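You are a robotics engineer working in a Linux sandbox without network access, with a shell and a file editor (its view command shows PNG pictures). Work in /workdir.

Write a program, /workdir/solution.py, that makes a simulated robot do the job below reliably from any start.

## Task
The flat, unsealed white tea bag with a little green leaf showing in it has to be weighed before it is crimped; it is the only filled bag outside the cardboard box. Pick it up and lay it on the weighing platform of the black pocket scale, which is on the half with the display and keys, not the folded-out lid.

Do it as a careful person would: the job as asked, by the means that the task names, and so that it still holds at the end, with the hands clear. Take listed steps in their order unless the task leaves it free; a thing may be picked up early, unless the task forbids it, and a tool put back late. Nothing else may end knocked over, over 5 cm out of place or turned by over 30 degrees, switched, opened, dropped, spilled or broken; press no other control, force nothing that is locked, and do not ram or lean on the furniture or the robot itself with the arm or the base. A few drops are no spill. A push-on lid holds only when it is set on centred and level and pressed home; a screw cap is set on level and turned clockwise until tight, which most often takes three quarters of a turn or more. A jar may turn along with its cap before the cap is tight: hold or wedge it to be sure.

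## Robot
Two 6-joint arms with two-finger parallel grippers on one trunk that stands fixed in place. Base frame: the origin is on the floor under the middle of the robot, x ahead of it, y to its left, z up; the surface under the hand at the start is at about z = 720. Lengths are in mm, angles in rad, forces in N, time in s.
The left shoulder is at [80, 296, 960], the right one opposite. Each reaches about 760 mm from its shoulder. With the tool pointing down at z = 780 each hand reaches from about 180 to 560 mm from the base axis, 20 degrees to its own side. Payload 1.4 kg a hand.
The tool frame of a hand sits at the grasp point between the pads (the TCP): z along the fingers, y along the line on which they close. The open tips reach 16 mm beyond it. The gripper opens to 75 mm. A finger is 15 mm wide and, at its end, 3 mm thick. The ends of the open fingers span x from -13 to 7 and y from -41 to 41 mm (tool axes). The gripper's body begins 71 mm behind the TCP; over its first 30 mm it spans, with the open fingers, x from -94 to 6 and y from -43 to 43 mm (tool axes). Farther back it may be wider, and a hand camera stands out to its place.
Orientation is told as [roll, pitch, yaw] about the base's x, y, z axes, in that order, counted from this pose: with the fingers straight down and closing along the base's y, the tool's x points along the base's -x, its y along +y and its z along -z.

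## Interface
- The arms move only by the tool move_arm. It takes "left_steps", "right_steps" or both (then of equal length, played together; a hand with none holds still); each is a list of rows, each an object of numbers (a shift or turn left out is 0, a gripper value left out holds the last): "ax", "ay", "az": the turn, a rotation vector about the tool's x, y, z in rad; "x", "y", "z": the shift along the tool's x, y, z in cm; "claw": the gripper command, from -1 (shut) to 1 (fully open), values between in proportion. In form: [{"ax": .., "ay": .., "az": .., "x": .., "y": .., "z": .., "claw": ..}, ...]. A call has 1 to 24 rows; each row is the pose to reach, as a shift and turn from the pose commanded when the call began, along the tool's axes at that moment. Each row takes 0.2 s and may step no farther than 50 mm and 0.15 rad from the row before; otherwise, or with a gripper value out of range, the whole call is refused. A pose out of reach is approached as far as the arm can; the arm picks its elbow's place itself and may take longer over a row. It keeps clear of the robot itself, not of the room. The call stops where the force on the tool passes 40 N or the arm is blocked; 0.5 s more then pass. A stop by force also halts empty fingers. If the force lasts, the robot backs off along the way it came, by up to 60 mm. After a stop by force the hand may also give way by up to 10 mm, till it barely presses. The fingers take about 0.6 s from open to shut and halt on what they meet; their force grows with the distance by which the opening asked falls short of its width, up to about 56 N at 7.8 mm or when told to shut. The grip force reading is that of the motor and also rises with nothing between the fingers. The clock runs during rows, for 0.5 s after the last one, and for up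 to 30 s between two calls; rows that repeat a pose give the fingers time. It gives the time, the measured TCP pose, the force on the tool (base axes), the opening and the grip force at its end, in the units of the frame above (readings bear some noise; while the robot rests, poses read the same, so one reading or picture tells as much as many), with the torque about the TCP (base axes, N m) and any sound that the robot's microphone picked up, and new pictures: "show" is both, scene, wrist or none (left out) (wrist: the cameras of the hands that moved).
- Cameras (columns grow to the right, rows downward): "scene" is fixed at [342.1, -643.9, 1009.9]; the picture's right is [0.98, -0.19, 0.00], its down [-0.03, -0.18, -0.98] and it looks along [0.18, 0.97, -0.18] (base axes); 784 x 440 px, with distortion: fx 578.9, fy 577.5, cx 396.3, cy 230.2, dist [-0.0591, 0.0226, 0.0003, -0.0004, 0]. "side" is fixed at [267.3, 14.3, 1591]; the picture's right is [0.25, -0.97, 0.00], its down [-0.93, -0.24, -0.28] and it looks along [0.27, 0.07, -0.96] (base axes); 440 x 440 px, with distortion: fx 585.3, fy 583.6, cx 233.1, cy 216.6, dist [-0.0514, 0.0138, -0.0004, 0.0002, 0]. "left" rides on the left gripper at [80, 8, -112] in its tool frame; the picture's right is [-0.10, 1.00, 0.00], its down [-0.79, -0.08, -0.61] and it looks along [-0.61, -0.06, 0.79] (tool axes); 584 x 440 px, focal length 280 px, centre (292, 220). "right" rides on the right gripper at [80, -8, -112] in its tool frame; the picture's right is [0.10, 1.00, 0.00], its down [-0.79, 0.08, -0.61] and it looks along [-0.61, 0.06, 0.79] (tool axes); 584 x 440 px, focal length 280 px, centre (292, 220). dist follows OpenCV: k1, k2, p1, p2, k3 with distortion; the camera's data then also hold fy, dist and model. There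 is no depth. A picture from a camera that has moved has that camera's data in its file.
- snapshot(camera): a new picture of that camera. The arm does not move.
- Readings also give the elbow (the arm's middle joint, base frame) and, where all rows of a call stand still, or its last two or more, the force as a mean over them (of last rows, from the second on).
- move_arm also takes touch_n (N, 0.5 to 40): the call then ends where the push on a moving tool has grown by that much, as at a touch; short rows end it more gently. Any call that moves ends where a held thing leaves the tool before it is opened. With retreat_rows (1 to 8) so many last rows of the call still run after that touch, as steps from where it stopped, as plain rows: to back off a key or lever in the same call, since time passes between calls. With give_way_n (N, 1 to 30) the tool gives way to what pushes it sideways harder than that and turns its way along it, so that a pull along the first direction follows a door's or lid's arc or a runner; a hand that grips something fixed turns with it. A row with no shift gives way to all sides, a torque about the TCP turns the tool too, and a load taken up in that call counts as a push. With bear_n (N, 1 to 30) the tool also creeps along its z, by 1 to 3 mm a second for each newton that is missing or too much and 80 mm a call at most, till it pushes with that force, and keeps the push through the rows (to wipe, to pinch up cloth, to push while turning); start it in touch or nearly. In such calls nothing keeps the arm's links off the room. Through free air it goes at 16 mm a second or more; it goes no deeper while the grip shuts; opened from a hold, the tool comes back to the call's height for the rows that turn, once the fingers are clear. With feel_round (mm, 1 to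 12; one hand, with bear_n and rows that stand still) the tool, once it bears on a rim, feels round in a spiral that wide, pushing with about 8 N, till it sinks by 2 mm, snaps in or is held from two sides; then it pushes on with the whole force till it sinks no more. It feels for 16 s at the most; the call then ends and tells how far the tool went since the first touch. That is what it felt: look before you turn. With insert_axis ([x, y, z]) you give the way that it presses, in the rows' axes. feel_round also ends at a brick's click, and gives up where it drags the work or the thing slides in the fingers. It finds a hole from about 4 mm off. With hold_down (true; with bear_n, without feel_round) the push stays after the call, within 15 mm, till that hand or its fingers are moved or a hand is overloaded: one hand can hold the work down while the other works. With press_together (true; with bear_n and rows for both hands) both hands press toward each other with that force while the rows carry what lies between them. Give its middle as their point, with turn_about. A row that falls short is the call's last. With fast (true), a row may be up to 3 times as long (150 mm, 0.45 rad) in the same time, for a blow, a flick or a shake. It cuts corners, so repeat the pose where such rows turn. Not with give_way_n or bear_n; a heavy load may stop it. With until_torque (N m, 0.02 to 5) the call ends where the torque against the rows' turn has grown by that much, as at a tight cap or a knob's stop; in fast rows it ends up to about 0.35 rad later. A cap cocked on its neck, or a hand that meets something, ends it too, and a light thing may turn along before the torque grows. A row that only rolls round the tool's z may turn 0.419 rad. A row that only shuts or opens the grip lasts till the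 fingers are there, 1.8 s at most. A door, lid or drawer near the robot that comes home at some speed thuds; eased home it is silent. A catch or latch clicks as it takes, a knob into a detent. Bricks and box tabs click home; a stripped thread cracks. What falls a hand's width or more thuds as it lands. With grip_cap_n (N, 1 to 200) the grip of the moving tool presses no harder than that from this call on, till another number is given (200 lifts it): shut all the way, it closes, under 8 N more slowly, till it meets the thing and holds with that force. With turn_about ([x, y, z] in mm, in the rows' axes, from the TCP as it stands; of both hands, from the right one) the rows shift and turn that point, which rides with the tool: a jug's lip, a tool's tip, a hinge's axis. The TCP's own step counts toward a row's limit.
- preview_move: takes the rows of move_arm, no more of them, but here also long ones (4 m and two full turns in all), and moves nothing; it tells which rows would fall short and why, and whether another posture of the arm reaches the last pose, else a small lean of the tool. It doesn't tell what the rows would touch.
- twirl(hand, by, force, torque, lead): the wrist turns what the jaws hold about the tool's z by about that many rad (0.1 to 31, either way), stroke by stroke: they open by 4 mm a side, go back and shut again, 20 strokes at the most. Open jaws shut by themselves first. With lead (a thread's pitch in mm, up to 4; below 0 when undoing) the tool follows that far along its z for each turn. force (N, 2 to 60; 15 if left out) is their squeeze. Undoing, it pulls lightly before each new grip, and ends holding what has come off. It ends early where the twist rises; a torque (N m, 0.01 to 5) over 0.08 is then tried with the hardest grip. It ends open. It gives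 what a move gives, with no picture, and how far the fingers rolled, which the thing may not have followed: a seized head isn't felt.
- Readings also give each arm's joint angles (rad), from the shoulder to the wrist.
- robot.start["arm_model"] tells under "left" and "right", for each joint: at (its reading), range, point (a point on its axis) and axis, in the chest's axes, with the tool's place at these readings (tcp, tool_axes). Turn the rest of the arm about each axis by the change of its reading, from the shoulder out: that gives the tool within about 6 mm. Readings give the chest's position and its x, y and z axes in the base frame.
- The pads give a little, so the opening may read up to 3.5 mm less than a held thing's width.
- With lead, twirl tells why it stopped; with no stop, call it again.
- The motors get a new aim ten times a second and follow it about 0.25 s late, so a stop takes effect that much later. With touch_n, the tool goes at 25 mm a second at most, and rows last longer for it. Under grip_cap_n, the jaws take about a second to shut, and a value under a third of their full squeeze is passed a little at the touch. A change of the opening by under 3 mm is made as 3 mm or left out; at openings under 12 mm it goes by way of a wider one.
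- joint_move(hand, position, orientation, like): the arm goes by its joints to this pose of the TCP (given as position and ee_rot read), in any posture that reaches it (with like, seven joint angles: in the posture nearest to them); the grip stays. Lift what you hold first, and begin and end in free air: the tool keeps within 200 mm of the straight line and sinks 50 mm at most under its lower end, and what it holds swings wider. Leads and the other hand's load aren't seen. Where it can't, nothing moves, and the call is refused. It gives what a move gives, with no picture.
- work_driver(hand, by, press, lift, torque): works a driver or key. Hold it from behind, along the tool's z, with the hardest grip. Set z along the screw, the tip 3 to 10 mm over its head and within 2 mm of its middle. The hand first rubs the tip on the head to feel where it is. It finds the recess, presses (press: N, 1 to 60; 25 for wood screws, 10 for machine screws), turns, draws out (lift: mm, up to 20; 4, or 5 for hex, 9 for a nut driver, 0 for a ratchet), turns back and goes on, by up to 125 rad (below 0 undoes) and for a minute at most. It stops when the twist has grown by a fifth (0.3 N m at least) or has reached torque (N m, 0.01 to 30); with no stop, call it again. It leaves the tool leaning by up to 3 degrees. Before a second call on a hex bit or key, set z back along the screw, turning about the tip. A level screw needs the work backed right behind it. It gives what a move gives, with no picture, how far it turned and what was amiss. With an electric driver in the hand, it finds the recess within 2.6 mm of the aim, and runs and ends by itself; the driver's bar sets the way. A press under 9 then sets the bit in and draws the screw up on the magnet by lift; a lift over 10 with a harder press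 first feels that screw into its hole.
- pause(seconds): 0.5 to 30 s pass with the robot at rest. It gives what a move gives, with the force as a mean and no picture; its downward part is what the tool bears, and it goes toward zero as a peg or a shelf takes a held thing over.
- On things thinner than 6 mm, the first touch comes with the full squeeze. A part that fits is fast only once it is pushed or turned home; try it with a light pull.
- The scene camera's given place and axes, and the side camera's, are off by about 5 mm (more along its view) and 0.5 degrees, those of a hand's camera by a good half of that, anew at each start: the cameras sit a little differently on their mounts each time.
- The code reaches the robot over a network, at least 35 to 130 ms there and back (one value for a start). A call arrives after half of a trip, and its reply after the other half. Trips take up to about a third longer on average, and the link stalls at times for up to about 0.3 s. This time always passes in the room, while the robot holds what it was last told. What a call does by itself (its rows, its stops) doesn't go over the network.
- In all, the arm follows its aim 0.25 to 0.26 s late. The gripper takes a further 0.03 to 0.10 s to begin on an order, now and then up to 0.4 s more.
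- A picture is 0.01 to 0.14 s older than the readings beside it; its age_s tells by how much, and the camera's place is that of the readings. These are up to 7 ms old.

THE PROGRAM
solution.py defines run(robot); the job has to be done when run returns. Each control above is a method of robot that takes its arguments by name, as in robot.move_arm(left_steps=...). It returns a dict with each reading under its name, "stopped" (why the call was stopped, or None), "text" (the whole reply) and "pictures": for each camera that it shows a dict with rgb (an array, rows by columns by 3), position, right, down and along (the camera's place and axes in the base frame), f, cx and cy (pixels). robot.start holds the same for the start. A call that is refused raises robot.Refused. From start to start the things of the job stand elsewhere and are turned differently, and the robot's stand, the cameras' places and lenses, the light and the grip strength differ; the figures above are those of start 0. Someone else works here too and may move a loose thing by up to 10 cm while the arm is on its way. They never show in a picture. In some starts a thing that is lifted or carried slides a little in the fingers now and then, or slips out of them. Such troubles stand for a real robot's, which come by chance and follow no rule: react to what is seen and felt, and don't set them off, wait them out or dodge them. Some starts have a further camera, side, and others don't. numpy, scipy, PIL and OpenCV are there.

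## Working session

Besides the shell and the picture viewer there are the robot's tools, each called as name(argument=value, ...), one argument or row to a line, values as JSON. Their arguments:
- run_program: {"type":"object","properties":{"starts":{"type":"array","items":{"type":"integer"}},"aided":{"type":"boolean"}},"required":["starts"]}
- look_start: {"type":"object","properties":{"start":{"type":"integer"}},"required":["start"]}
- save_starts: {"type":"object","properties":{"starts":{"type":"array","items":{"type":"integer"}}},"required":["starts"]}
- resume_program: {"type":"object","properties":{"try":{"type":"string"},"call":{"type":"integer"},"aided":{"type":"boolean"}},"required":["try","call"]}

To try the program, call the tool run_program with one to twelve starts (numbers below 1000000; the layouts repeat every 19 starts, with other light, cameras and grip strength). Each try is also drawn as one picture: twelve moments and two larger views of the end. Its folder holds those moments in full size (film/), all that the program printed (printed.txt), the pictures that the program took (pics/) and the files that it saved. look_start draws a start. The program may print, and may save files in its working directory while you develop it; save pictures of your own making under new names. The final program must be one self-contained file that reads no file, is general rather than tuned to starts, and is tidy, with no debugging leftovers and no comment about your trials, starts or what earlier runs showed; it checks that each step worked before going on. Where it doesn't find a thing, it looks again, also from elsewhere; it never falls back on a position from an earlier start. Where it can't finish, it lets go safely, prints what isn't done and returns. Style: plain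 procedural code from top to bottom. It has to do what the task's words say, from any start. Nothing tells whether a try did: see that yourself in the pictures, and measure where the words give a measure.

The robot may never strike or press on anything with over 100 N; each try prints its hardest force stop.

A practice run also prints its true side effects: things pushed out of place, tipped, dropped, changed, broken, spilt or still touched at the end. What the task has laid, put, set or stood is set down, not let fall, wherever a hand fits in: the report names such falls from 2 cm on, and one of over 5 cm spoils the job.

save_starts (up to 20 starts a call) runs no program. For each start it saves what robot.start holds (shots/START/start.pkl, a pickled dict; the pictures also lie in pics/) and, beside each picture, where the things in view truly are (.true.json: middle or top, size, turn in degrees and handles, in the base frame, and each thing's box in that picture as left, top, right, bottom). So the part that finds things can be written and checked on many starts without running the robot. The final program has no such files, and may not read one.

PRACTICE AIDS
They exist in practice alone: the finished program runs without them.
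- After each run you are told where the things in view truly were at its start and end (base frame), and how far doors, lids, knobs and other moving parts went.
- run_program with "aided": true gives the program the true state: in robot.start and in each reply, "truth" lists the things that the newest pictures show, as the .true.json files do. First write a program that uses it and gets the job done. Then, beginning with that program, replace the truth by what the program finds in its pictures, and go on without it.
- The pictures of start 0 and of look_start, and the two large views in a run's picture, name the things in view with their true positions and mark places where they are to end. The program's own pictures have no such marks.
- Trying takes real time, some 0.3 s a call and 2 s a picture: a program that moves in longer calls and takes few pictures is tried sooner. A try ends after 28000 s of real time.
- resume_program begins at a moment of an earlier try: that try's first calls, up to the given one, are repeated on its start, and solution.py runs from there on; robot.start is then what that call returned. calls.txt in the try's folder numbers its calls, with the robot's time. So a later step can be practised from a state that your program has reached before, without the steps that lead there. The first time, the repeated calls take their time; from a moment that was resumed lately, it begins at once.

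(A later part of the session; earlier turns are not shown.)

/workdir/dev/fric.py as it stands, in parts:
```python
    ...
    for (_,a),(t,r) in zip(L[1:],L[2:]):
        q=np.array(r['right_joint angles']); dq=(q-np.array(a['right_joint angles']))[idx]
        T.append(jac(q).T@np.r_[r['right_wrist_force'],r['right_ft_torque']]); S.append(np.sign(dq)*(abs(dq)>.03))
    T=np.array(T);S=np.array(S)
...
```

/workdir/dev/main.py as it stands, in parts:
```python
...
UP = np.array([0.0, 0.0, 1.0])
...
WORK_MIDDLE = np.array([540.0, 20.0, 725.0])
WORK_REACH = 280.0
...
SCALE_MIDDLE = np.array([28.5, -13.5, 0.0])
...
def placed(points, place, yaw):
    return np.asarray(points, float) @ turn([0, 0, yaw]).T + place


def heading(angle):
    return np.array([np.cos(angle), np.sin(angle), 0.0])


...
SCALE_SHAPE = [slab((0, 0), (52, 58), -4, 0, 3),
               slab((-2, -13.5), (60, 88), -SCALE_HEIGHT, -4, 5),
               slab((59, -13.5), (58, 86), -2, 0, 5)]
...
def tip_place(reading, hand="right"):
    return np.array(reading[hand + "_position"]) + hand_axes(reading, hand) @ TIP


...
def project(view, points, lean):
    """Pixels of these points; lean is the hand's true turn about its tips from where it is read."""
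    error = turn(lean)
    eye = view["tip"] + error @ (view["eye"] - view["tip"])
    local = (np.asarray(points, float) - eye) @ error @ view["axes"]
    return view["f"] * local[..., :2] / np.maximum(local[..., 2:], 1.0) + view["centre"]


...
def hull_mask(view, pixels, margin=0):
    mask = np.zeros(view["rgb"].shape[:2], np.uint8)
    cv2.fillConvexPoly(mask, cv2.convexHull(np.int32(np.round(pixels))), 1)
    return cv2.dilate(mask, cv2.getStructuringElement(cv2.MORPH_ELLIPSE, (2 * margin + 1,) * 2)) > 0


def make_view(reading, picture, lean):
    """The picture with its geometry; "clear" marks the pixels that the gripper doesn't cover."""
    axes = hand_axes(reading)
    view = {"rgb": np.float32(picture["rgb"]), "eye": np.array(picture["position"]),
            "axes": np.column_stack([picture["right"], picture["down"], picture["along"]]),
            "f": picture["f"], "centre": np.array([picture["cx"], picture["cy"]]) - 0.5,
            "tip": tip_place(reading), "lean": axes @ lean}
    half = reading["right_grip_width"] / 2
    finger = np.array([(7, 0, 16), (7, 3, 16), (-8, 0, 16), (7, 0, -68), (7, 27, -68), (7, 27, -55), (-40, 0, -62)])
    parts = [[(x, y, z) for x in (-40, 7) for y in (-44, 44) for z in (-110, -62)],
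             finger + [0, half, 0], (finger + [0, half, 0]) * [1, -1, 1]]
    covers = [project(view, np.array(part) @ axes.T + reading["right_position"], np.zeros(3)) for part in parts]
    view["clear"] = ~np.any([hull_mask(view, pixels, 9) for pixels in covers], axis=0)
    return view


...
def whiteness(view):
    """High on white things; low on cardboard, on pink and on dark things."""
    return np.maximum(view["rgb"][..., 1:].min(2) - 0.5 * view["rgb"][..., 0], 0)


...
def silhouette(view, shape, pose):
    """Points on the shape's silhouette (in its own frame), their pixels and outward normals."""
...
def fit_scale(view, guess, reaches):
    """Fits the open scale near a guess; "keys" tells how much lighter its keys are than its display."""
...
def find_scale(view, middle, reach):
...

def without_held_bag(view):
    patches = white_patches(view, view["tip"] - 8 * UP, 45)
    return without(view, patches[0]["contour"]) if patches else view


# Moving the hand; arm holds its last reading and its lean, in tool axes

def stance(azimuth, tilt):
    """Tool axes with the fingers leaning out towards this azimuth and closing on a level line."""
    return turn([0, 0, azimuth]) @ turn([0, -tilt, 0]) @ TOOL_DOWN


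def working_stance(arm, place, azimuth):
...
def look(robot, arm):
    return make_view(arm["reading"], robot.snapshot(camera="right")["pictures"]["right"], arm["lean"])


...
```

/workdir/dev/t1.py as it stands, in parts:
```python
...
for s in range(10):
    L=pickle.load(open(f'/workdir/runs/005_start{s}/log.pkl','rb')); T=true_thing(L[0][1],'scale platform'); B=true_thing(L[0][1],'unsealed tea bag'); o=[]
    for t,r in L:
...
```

View /workdir/runs/009_start4/film.png

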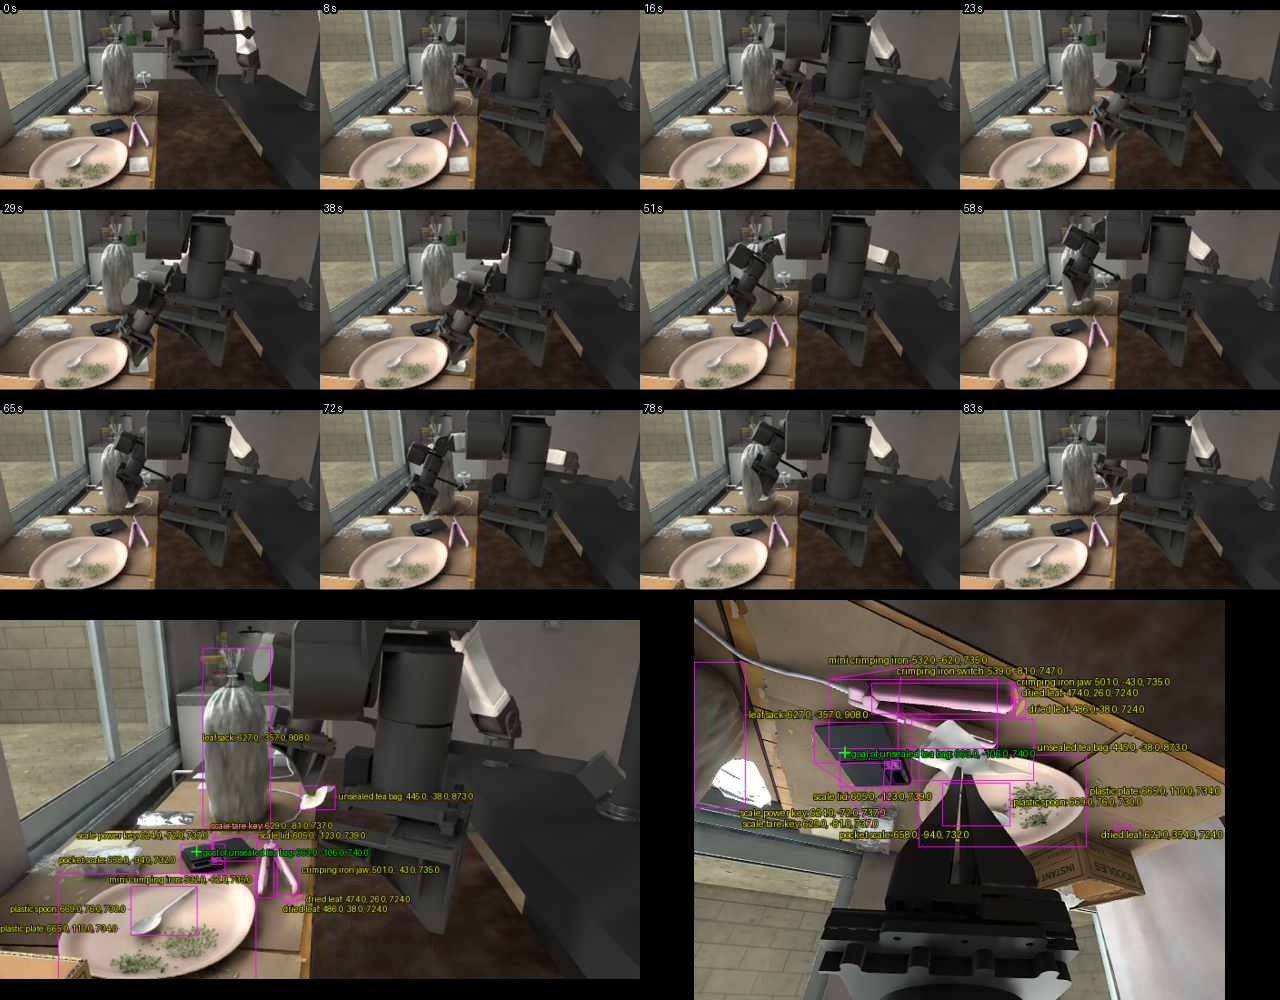

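```bash
cd /workdir && cat > dev/ls.py <<'EOF'
import sys,pickle,numpy as np
sys.path.insert(0,'dev')
from main import *
np.set_printoptions(precision=1,suppress=True,linewidth=200)
L=pickle.load(open(sys.argv[1]+'/log.pkl','rb'))
for i,(tag,r) in enumerate(L):
    t=''
    for th in r.get('truth') or []:
        if r.get('call')=='snapshot' and th['name'] in('unsealed tea bag','scale platform'):
            t+=' %s %s'%(th['name'][-3:],np.array(th.get('middle',th.get('top'))))
    print(i,'%.1f'%r['clock'],tag.replace('<do_job','')[:50],tip_place(r),'w%.1f'%r['right_grip_width'],np.array(r['right_wrist_force']),t)
EOF
python dev/ls.py runs/009_start4; ls runs/009_start4/pics
```

```text
0 0.0 start [ 308.3 -117.7  939.1] w75.0 [-0.3  0.1 -0.4] 
1 3.0 park_left [ 308.5 -117.8  939.1] w75.0 [ 0.4  0.7 -0.2] 
2 4.4 set_fingers [ 308.5 -117.7  939.1] w8.2 [ 0.8  0.1 -0.3] 
3 8.0 nudge<go_to<look_around<locate_scale [448.4 -21.2 881.3] w8.2 [-2.5 -3.5  0.1] 
4 8.0 look<look_around<locate_scale [448.4 -21.2 881.3] w8.2 [-2.5 -3.5  0.1]  bag None orm [ 663. -106.  740.]
5 12.0 nudge<go_to<look_at<locate_scale [581.9 -81.  842.7] w8.2 [-4.3 -2.2  1.3] 
6 12.0 look<look_at<locate_scale [581.9 -81.  842.7] w8.2 [-4.3 -2.2  1.3]  bag None orm [ 663. -106.  740.]
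7 16.1 nudge<go_to<look_around<locate_bag [451.9 -23.6 867.6] w8.2 [ 0.3 -0.5 -1.8] 
8 16.1 look<look_around<locate_bag [451.9 -23.6 867.6] w8.2 [ 0.3 -0.5 -1.8]  bag None orm [ 663. -106.  740.]
9 19.5 nudge<go_to<look_at<locate_bag [435.8 120.  818.9] w8.2 [-3.  -5.  -0.3] 
10 20.7 nudge<go_to<look_at<locate_bag [436.4 120.4 808.8] w8.2 [-3.2 -5.7  1.3] 
11 20.7 look<look_at<locate_bag [436.4 120.4 808.8] w8.2 [-3.2 -5.7  1.3]  bag None orm [ 663. -106.  740.]
12 22.5 nudge<go_to<look_at<locate_bag [465.7 129.6 786.1] w8.2 [-5.2 -5.8  1.4] 
13 22.5 look<look_at<locate_bag [465.7 129.6 786.1] w8.2 [-5.2 -5.8  1.4]  bag None orm [ 663. -106.  740.]
14 24.0 set_fingers<pick_up [466.1 130.4 787. ] w21.1 [-5.7 -4.8  0.9] 
15 25.6 nudge<go_to<pick_up [501.5 143.  766.5] w21.1 [-7.  -6.1  0.7] 
16 27.2 nudge<touch_down<pick_up [503.  139.9 757. ] w21.1 [-4.9 -5.5  1. ] 
17 28.8 nudge<touch_down<pick_up [502.5 139.3 743.8] w21.1 [-5.9 -5.9  1.6] 
18 32.2 nudge<press<touch_down<pick_up [501.4 141.  739.6] w21.1 [-5.4 -4.3  8.6] 
19 38.0 set_fingers<pick_up [503.2 139.5 739.9] w1.7 [0.7 1.1 7.6] 
20 41.2 nudge<press<lift_off<pick_up [510.5 144.6 743.1] w1.7 [-3.4 -3.1  1.8] 
21 42.9 nudge<rise<lift_off<pick_up [511.2 145.6 745.9] w1.7 [ 4.8  6.3 -0.9] 
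22 44.5 nudge<rise<lift_off<pick_up [510.1 144.5 748.5] w1.7 [-0.5 -0.3 -2.7] 
23 45.9 nudge<rise<lift_off<pick_up [514.  149.7 763.7] w1.7 [-1.5 -1.6 -1.2] 
24 47.3 nudge<go_to<lift_off<pick_up [505.1 140.4 789.4] w1.7 [ 2.8  3.5 -1.1] 
25 51.3 nudge<go_to<carry [644.7 -31.6 804.1] w1.7 [-3.8 -0.7  0.1] 
26 52.7 nudge<go_to<carry [643.4 -33.8 786.4] w1.7 [-6.  -2.4  0.7] 
27 54.7 nudge<go_to<carry [673.  -87.9 802. ] w1.7 [-11.6  -4.1  -0.4] 
28 54.7 look<carry [673.  -87.9 802. ] w1.7 [-11.6  -4.1  -0.4]  bag None orm [ 663. -106.  740.]
29 57.6 nudge<go_to<look_at<locate_scale<carry [ 579.9 -110.3  839.5] w1.7 [ 9.   2.3 -0.1] 
30 57.6 look<look_at<locate_scale<carry [ 579.9 -110.3  839.5] w1.7 [ 9.   2.3 -0.1]  bag None orm [ 663. -106.  740.]
31 60.6 nudge<go_to<carry [619.5 -53.9 795.3] w1.7 [-7.8 -3.6  2.2] 
32 62.5 nudge<go_to<carry [ 642.3 -101.6  799.1] w1.7 [-13.1  -3.6   0.6] 
33 62.5 look<carry [ 642.3 -101.6  799.1] w1.7 [-13.1  -3.6   0.6]  bag None orm [ 663. -106.  740.]
34 65.3 nudge<go_to<look_at<locate_scale<carry [ 546.3 -129.3  832.1] w1.7 [-0.2 -0.6 -0.4] 
35 66.5 nudge<go_to<look_at<locate_scale<carry [ 547.9 -127.5  842. ] w1.7 [ 3.8  0.2 -1.3] 
36 66.5 look<look_at<locate_scale<carry [ 547.9 -127.5  842. ] w1.7 [ 3.8  0.2 -1.3]  bag None orm [ 663. -106.  740.]
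37 70.1 nudge<go_to<carry [624.9 -48.3 800.3] w1.7 [-9.4 -4.4  0.3] 
38 71.9 nudge<go_to<carry [644.4 -97.5 799.8] w1.7 [-12.   -2.2  -1.4] 
39 73.1 nudge<go_to<carry [651.  -99.3 808.6] w1.7 [-7.6 -1.2  0. ] 
40 74.3 nudge<go_to<carry [ 643.2 -104.2  788.9] w1.7 [10.1  3.8 -0.6] 
41 75.6 nudge<go_to<carry [ 646.1 -102.8  800.2] w1.7 [ 0.4  0.4 -1.5] 
42 75.6 look<carry [ 646.1 -102.8  800.2] w1.7 [ 0.4  0.4 -1.5]  bag None orm [ 663. -106.  740.]
43 78.4 nudge<go_to<look_at<locate_scale<carry [ 559.4 -123.9  858. ] w1.7 [6.8 2.5 0.6] 
44 79.6 nudge<go_to<look_at<locate_scale<carry [ 552.2 -122.2  850.6] w1.7 [ 1.2 -0.1 -0.3] 
45 79.6 look<look_at<locate_scale<carry [ 552.2 -122.2  850.6] w1.7 [ 1.2 -0.1 -0.3]  bag None orm [ 663. -106.  740.]
46 83.4 nudge<go_to [448.7 -21.8 883. ] w1.7 [-4.5 -4.3 -1.4] 
000_left.json
000_left.png
000_right.json
000_right.png
000_scene.json
000_scene.png
000_side.json
000_side.png
005_right.json
005_right.png
007_right.json
007_right.png
010_right.json
010_right.png
013_right.json
013_right.png
016_right.json
016_right.png
035_right.json
035_right.png
038_right.json
038_right.png
041_right.json
041_right.png
045_right.json
045_right.png
052_right.json
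052_right.png
056_right.json
056_right.png
```

```bash
cd /workdir && cat > dev/v1.py <<'EOF'
import sys,pickle,numpy as np,cv2
sys.path.insert(0,'dev')
from main import *
np.set_printoptions(precision=2,suppress=True,linewidth=200)
L=pickle.load(open(sys.argv[1]+'/log.pkl','rb'))
def draw(view,scale,col):
    pass
ims=[]; scale=None
for i,(tag,r) in enumerate(L):
    if r.get('call')!='snapshot': continue
    v=make_view(r,r['pictures']['right'],r['lean'])
    held=0.5<r['right_grip_width']<5
    if held: v=without_held_bag(v)
    found=None
    if 'locate_scale' in tag:
        found=find_scale(v,WORK_MIDDLE+17*UP,WORK_REACH) if scale is None else find_scale(v,placed(SCALE_MIDDLE,scale['place'],scale['yaw']),150)
        if found: scale=found
    elif tag.startswith('look<carry'):
        found=fit_scale(v,dict(scale,lean=v['lean']),(10,7,4))
    else: continue
    im=np.uint8(v['rgb'][...,::-1]).copy(); im[~v['clear']]=(im[~v['clear']]*0.6+[60,0,0]).astype(np.uint8)
    for s,col in((dict(scale,lean=v['lean']),(0,0,255)),(found,(0,255,0))):
        if s:
            _,px,_=silhouette(v,SCALE_SHAPE,np.r_[s['place'],s['yaw'],s['lean'][:2]])
            for p in px: cv2.circle(im,tuple(np.int32(p)),0,col,1)
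    print(i,tag[:30],found and (found['place'],round(found['yaw'],2),np.degrees(found['lean']),round(found['fit'],2),round(found['keys'],2)), r['right_joint angles'])
    im=im[::-1,::-1].copy(); cv2.putText(im,str(i),(5,20),0,0.7,(0,255,255),2); ims.append(im)
while len(ims)%3: ims.append(ims[0]*0)
cv2.imwrite('/tmp/v.png',np.vstack([np.hstack(ims[k:k+3]) for k in range(0,len(ims),3)]))
EOF
python dev/v1.py runs/009_start4
```

```text
4 look<look_around<locate_scale< (array([680.65, -67.13, 746.09]), np.float64(3.64), array([0.62, 1.6 , 0.  ]), np.float64(0.78), np.float64(1.95)) [0.634, 0.649, 0.0, 1.29, 0.833, 1.67, 0.271]
6 look<look_at<locate_scale<do_j (array([671.32, -87.28, 753.67]), np.float64(3.66), array([0.68, 3.57, 0.  ]), np.float64(0.74), np.float64(1.97)) [0.424, 0.787, 0.0, 1.311, 0.393, 1.691, 0.148]
28 look<carry<do_job None [0.295, 1.237, 0.0, 0.648, 0.557, 1.408, -0.086]
30 look<look_at<locate_scale<carr (array([ 642.95, -105.2 ,  749.74]), np.float64(3.7), array([-5.06,  5.43,  0.6 ]), np.float64(0.52), np.float64(1.23)) [0.346, 0.791, 0.0, 1.285, 0.476, 1.595, 0.15]
33 look<carry<do_job (array([ 643.1 , -116.5 ,  753.86]), np.float64(3.7), array([-5.61,  3.1 ,  0.52]), np.float64(0.54), np.float64(-0.08)) [0.293, 1.162, 0.0, 0.754, 0.634, 1.428, -0.099]
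36 look<look_at<locate_scale<carr (array([ 647.46, -101.56,  754.77]), np.float64(3.69), array([-4.81,  6.5 ,  0.6 ]), np.float64(0.6), np.float64(1.29)) [0.333, 0.642, 0.0, 1.534, 0.368, 1.597, 0.159]
42 look<carry<do_job (array([ 656.99, -108.85,  754.9 ]), np.float64(3.7), array([-5.65,  2.64,  0.54]), np.float64(0.58), np.float64(-0.26)) [0.29, 1.203, 0.0, 0.668, 0.686, 1.426, -0.105]
45 look<look_at<locate_scale<carr (array([ 647.26, -101.18,  753.32]), np.float64(3.69), array([-4.59,  7.2 ,  0.5 ]), np.float64(0.56), np.float64(1.33)) [0.347, 0.646, 0.0, 1.497, 0.396, 1.614, 0.166]
```

View /tmp/v.png

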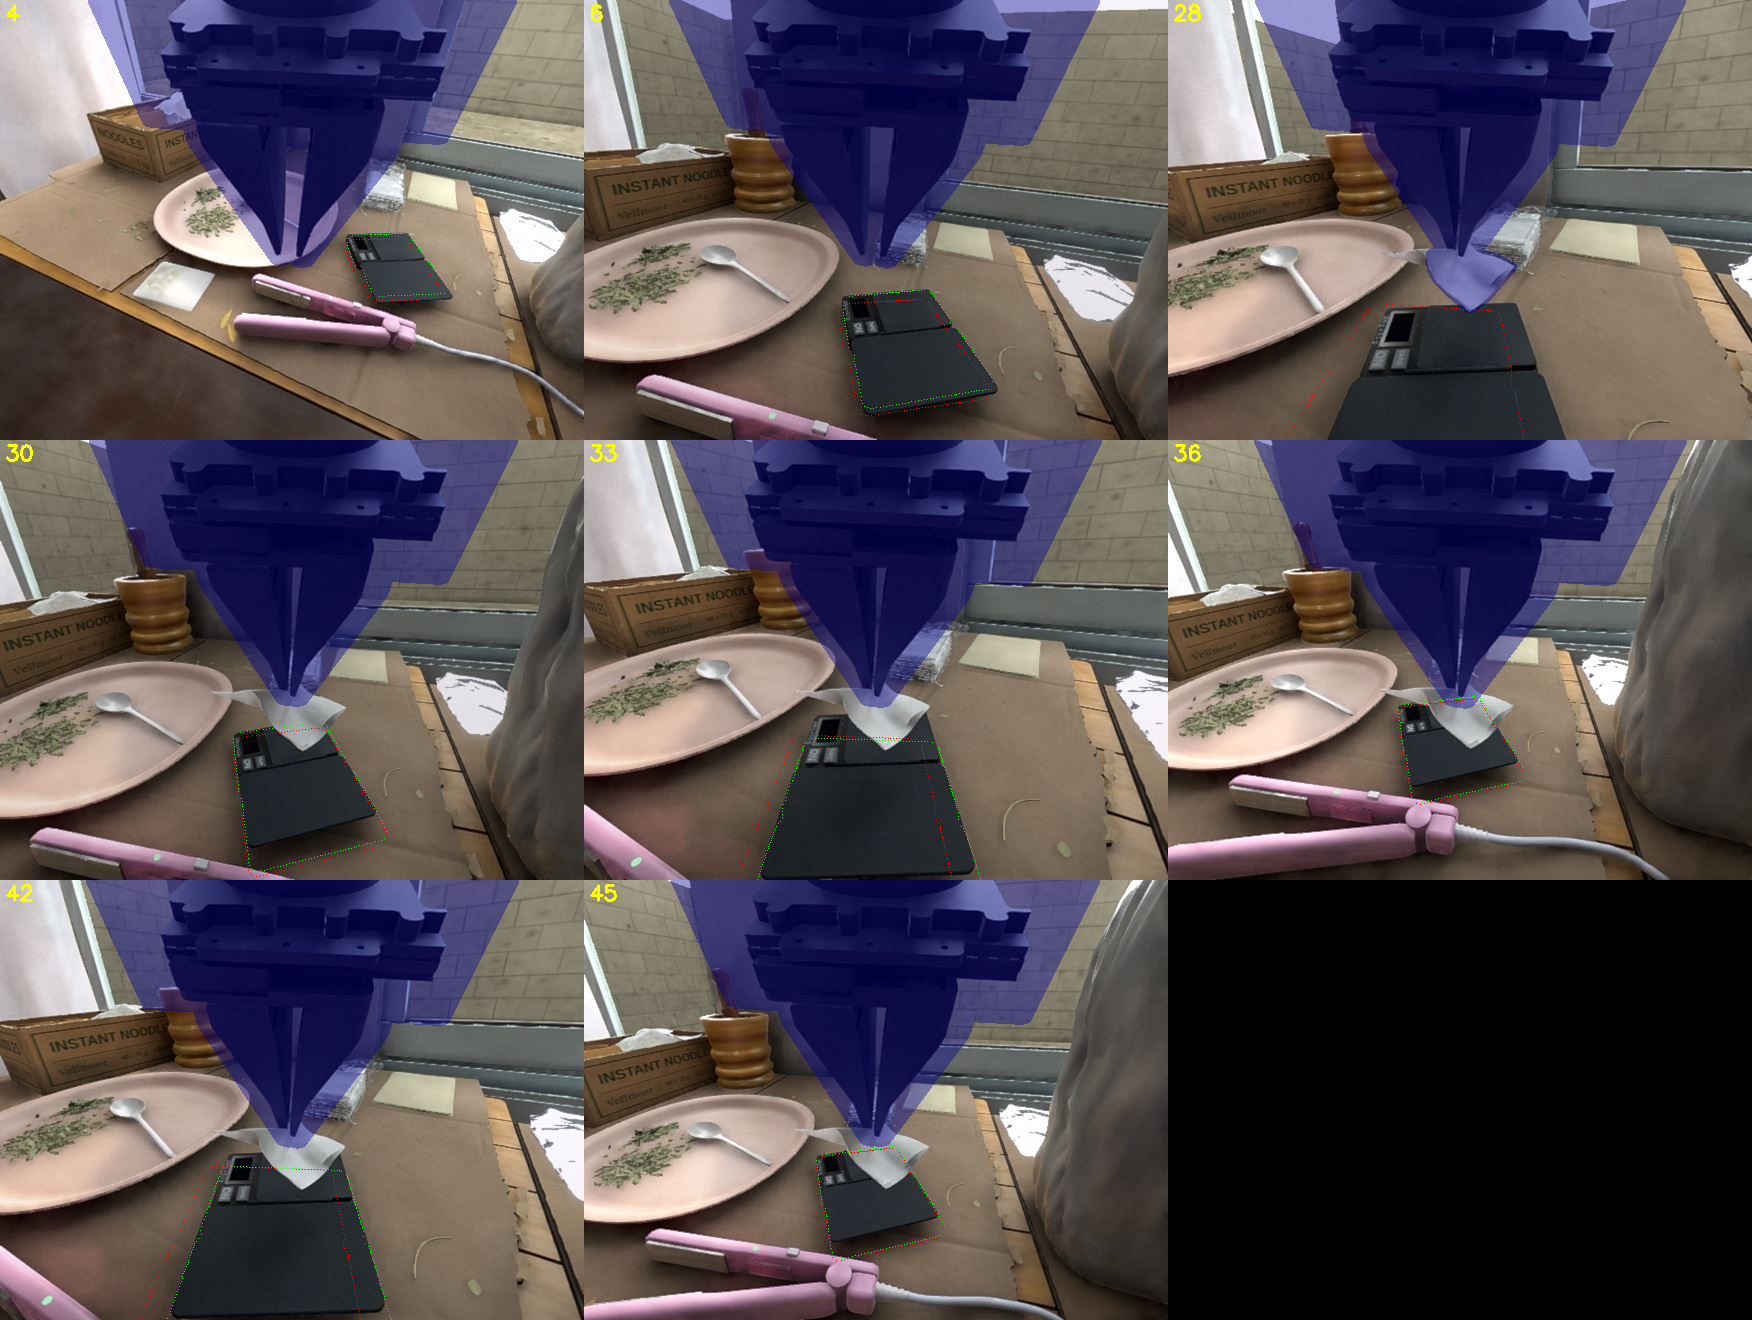

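```bash
cd /workdir && cat > dev/v2.py <<'EOF'
# close-ups of the wrist pictures: v2.py out tagfilter dirs...
import sys,pickle,numpy as np,cv2
sys.path.insert(0,'dev')
rows=[]
for d in sys.argv[3:]:
    L=pickle.load(open(d+'/log.pkl','rb')); ims=[]
    for i,(tag,r) in enumerate(L):
        if r.get('call')!='snapshot' or not any(f in tag for f in sys.argv[2].split(',')): continue
        im=r['pictures']['right']['rgb'][::-1,::-1,::-1][190:440,140:440].copy()
        im=cv2.resize(im,None,fx=1.2,fy=1.2,interpolation=cv2.INTER_CUBIC)
        cv2.putText(im,'%s %d %s'%(d[-7:],i,tag.split('<')[-2]),(3,14),0,0.45,(0,255,255),1); ims.append(im)
    rows.append(ims)
n=min(max(len(r) for r in rows),5)
rows=[r[-n:] for r in rows if r]
cv2.imwrite(sys.argv[1],np.vstack([np.hstack(r+[r[0]*0]*(n-len(r))) for r in rows]))
EOF
python dev/v2.py /tmp/v.png locate_bag,carry,lay_down,lies_on runs/009_start1 runs/009_start3 runs/009_start5
```

```text
(no output)
```

View /tmp/v.png

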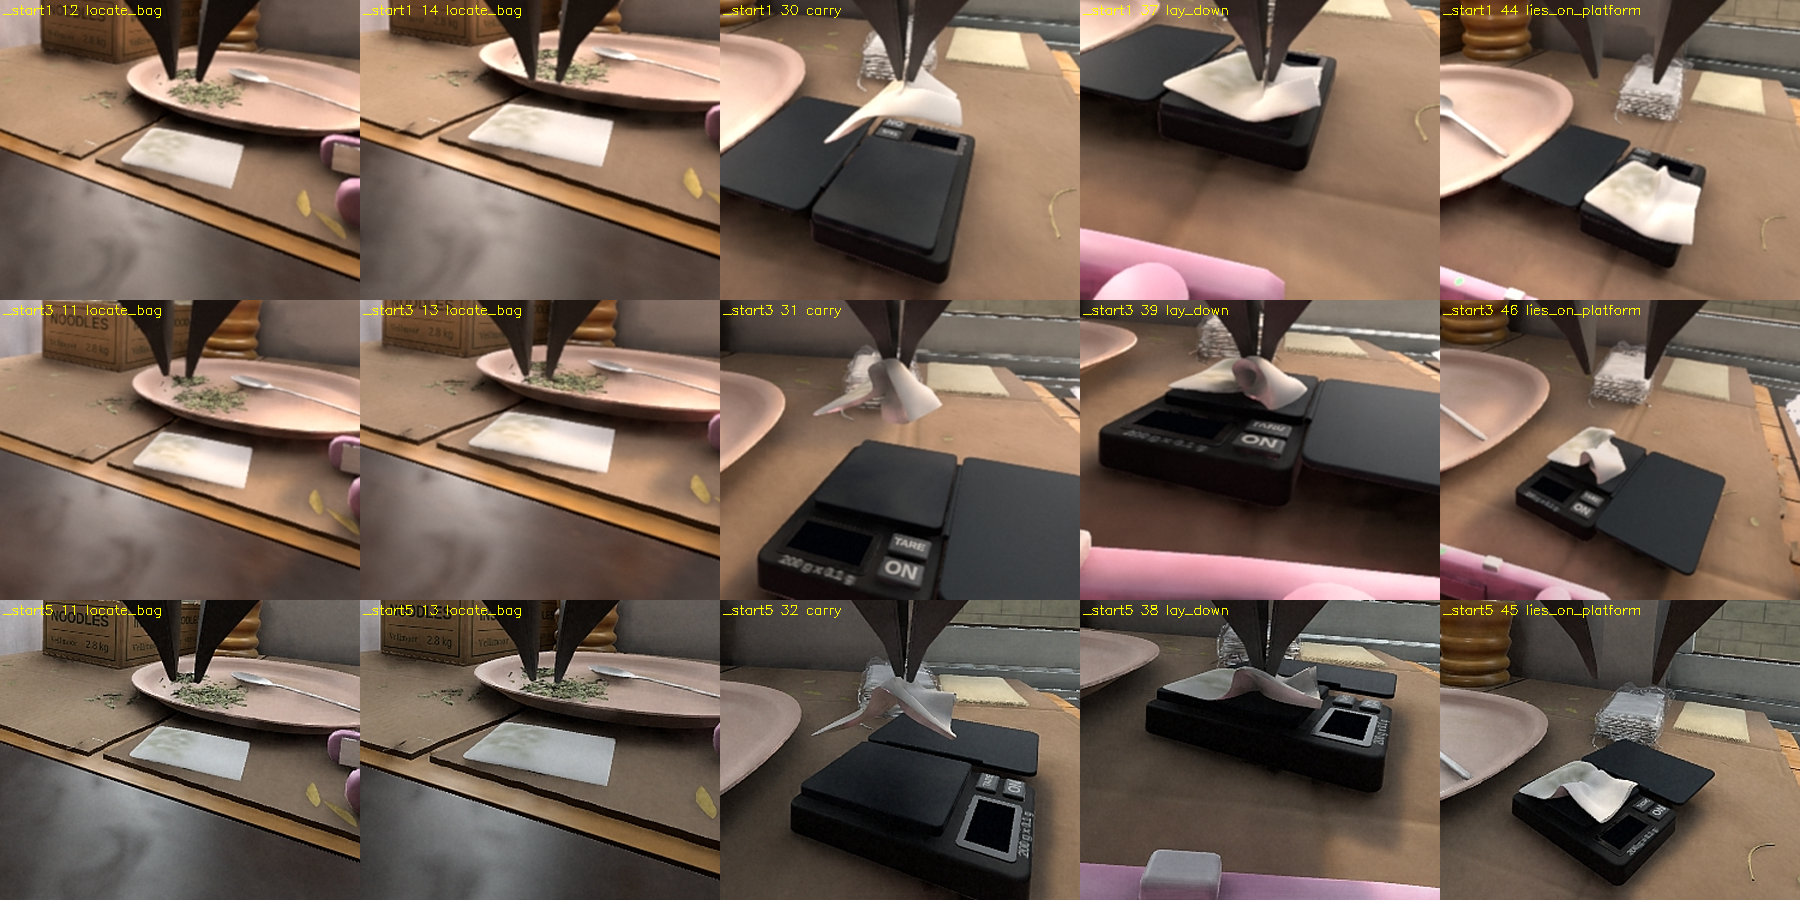

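```bash
cd /workdir && python - <<'EOF'
import re
s=open('dev/main.py').read()
old=s[s.index("def without_held_bag(view):"):s.index("# Moving the hand; arm holds")]
new='''def without_held_bag(view):
    """Leaves out what is white round the fingertips, where a held bag hangs."""
    ring = np.array([view["tip"] + 46 * heading(angle) - drop * UP for angle in np.arange(0, 6.2, 0.4)
                     for drop in (-5, 12)] + [view["tip"] - 40 * UP])
    near = hull_mask(view, project(view, ring, view["lean"])) & view["clear"]
    white = cv2.GaussianBlur(whiteness(view), (0, 0), 1)
    cut = 0.5 * (np.percentile(white[near], 95) + np.percentile(white[near], 25))
    light = cv2.morphologyEx(np.uint8(near & (white > 0.7 * cut)), cv2.MORPH_OPEN, np.ones((3, 3)))
    return dict(view, clear=view["clear"] & ~(near & (cv2.dilate(light, np.ones((13, 13))) > 0)))


'''
s=s.replace(old,new)
open('dev/main.py','w').write(s)
EOF
python dev/v1.py runs/009_start4
```

```text
4 look<look_around<locate_scale< (array([680.65, -67.13, 746.09]), np.float64(3.64), array([0.62, 1.6 , 0.  ]), np.float64(0.78), np.float64(1.95)) [0.634, 0.649, 0.0, 1.29, 0.833, 1.67, 0.271]
6 look<look_at<locate_scale<do_j (array([671.32, -87.28, 753.67]), np.float64(3.66), array([0.68, 3.57, 0.  ]), np.float64(0.74), np.float64(1.97)) [0.424, 0.787, 0.0, 1.311, 0.393, 1.691, 0.148]
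28 look<carry<do_job None [0.295, 1.237, 0.0, 0.648, 0.557, 1.408, -0.086]
30 look<look_at<locate_scale<carr None [0.346, 0.791, 0.0, 1.285, 0.476, 1.595, 0.15]
33 look<carry<do_job None [0.293, 1.162, 0.0, 0.754, 0.634, 1.428, -0.099]
36 look<look_at<locate_scale<carr None [0.333, 0.642, 0.0, 1.534, 0.368, 1.597, 0.159]
42 look<carry<do_job None [0.29, 1.203, 0.0, 0.668, 0.686, 1.426, -0.105]
45 look<look_at<locate_scale<carr None [0.347, 0.646, 0.0, 1.497, 0.396, 1.614, 0.166]
```

View /tmp/v.png

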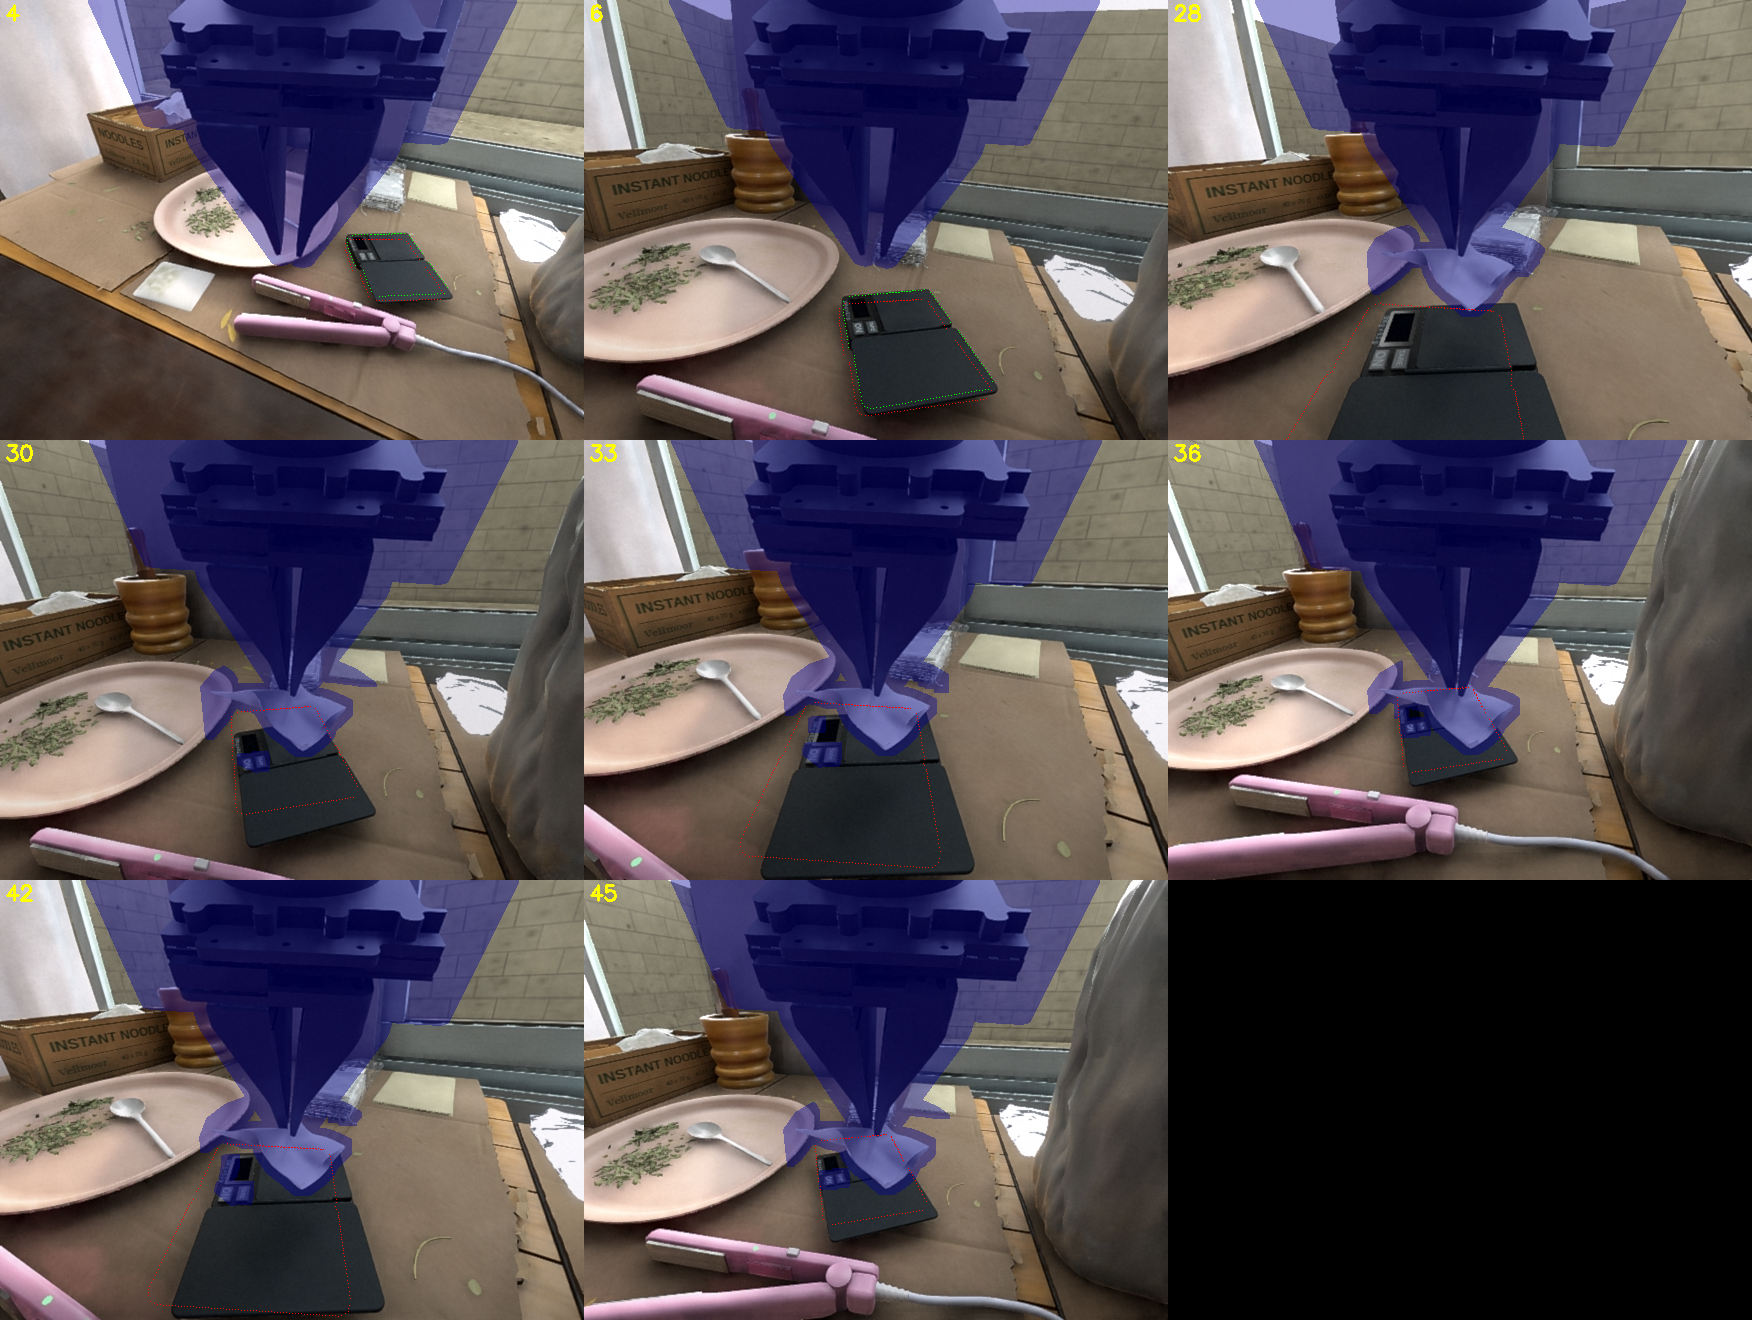

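```bash
cd /workdir && cat dev/kin.py; python - <<'EOF'
import pickle
L=pickle.load(open('/workdir/runs/009_start4/log.pkl','rb'))
for t in L[6][1]['truth']:
    if t['name'] in('unsealed tea bag','scale platform'): print(t)
EOF
```

```text
import pickle,numpy as np
from scipy.spatial.transform import Rotation as Rot
from scipy.optimize import least_squares
s=pickle.load(open('/workdir/shots/0/start.pkl','rb'))
AM=s['arm_model']; CH=np.array([0,0,960.])
R0=np.diag([-1.,1,-1])
def fk(h,q,pts=False):
    m=AM[h]; R=np.eye(3); t=np.zeros(3); P=[]
    for i in range(7):
        a=np.array(m['axis'][i]); p=np.array(m['point'][i])
        P.append(R@p+t+CH)
        if not a.any(): continue
        Ri=Rot.from_rotvec(a/np.linalg.norm(a)*(q[i]-m['at'][i])).as_matrix()
        t=t+R@(p-Ri@p); R=R@Ri
    out=R@np.array(m['tcp'])+t+CH, R@np.array(m['tool_axes']).T
    return (*out,P) if pts else out
def ik(h,p,R,q0=None):
    m=AM[h]; idx=[0,1,3,4,5,6]; rg=np.array(m['range'])[idx]
    def full(x): q=np.zeros(7); q[idx]=x; return q
    def f(x):
        pp,RR=fk(h,full(x)); return np.r_[pp-p,200*Rot.from_matrix(RR@R.T).as_rotvec()]
    r=least_squares(f,np.array(m['at'] if q0 is None else q0)[idx],bounds=(rg[:,0],rg[:,1]))
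    return full(r.x),np.linalg.norm(r.fun)
def ori(az,tilt,roll=0):
    return Rot.from_euler('z',az,degrees=True).as_matrix()@Rot.from_euler('y',-tilt,degrees=True).as_matrix()@R0@Rot.from_euler('z',roll,degrees=True).as_matrix()
if __name__=='__main__':
    np.set_printoptions(precision=2,suppress=True)
    for h,p in [('right',(499,163,735)),('right',(499,113,735)),('right',(549,113,735)),('right',(673,-91,755)),('right',(657,-54,755)),('right',(596,-82,755)),('left',(499,163,735)),('left',(549,113,735)),('left',(657,-120,755)),('left',(648,-29,755))]:
        b=np.array([60,300 if h=='left' else -300]); d=np.array(p[:2])-b; az0=np.degrees(np.arctan2(d[1],d[0]))
        out=[]
        for da in (-60,-45,-30,-15,0,15,30,45,60):
            for tilt in range(0,80,2):
                q,e=ik(h,np.array(p),ori(az0+da,tilt))
                if e<0.5: break
            out.append(tilt)
        print(h,p,'az %.0f r %.0f'%(az0,np.linalg.norm(d)),out)
    for tilt in (26,30,35,40,45):
        print(tilt,ik('right',np.array((499,163,735)),ori(46,tilt)))
{'name': 'unsealed tea bag', 'centre': [499.0, 113.0, 725.0], 'corners': [[531.0, 84.0, 725.0], [521.0, 153.0, 726.0], [467.0, 146.0, 726.0], [477.0, 76.0, 725.0]], 'top_z': 728.0, 'own_corners': [[521.0, 153.0, 726.0], [467.0, 146.0, 726.0], [477.0, 76.0, 725.0], [531.0, 84.0, 725.0]], 'lies_open': 1.0}
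{'name': 'scale platform', 'top': [663.0, -106.0, 740.0], 'size': [52.0, 58.0], 'yaw': -151.0}
```

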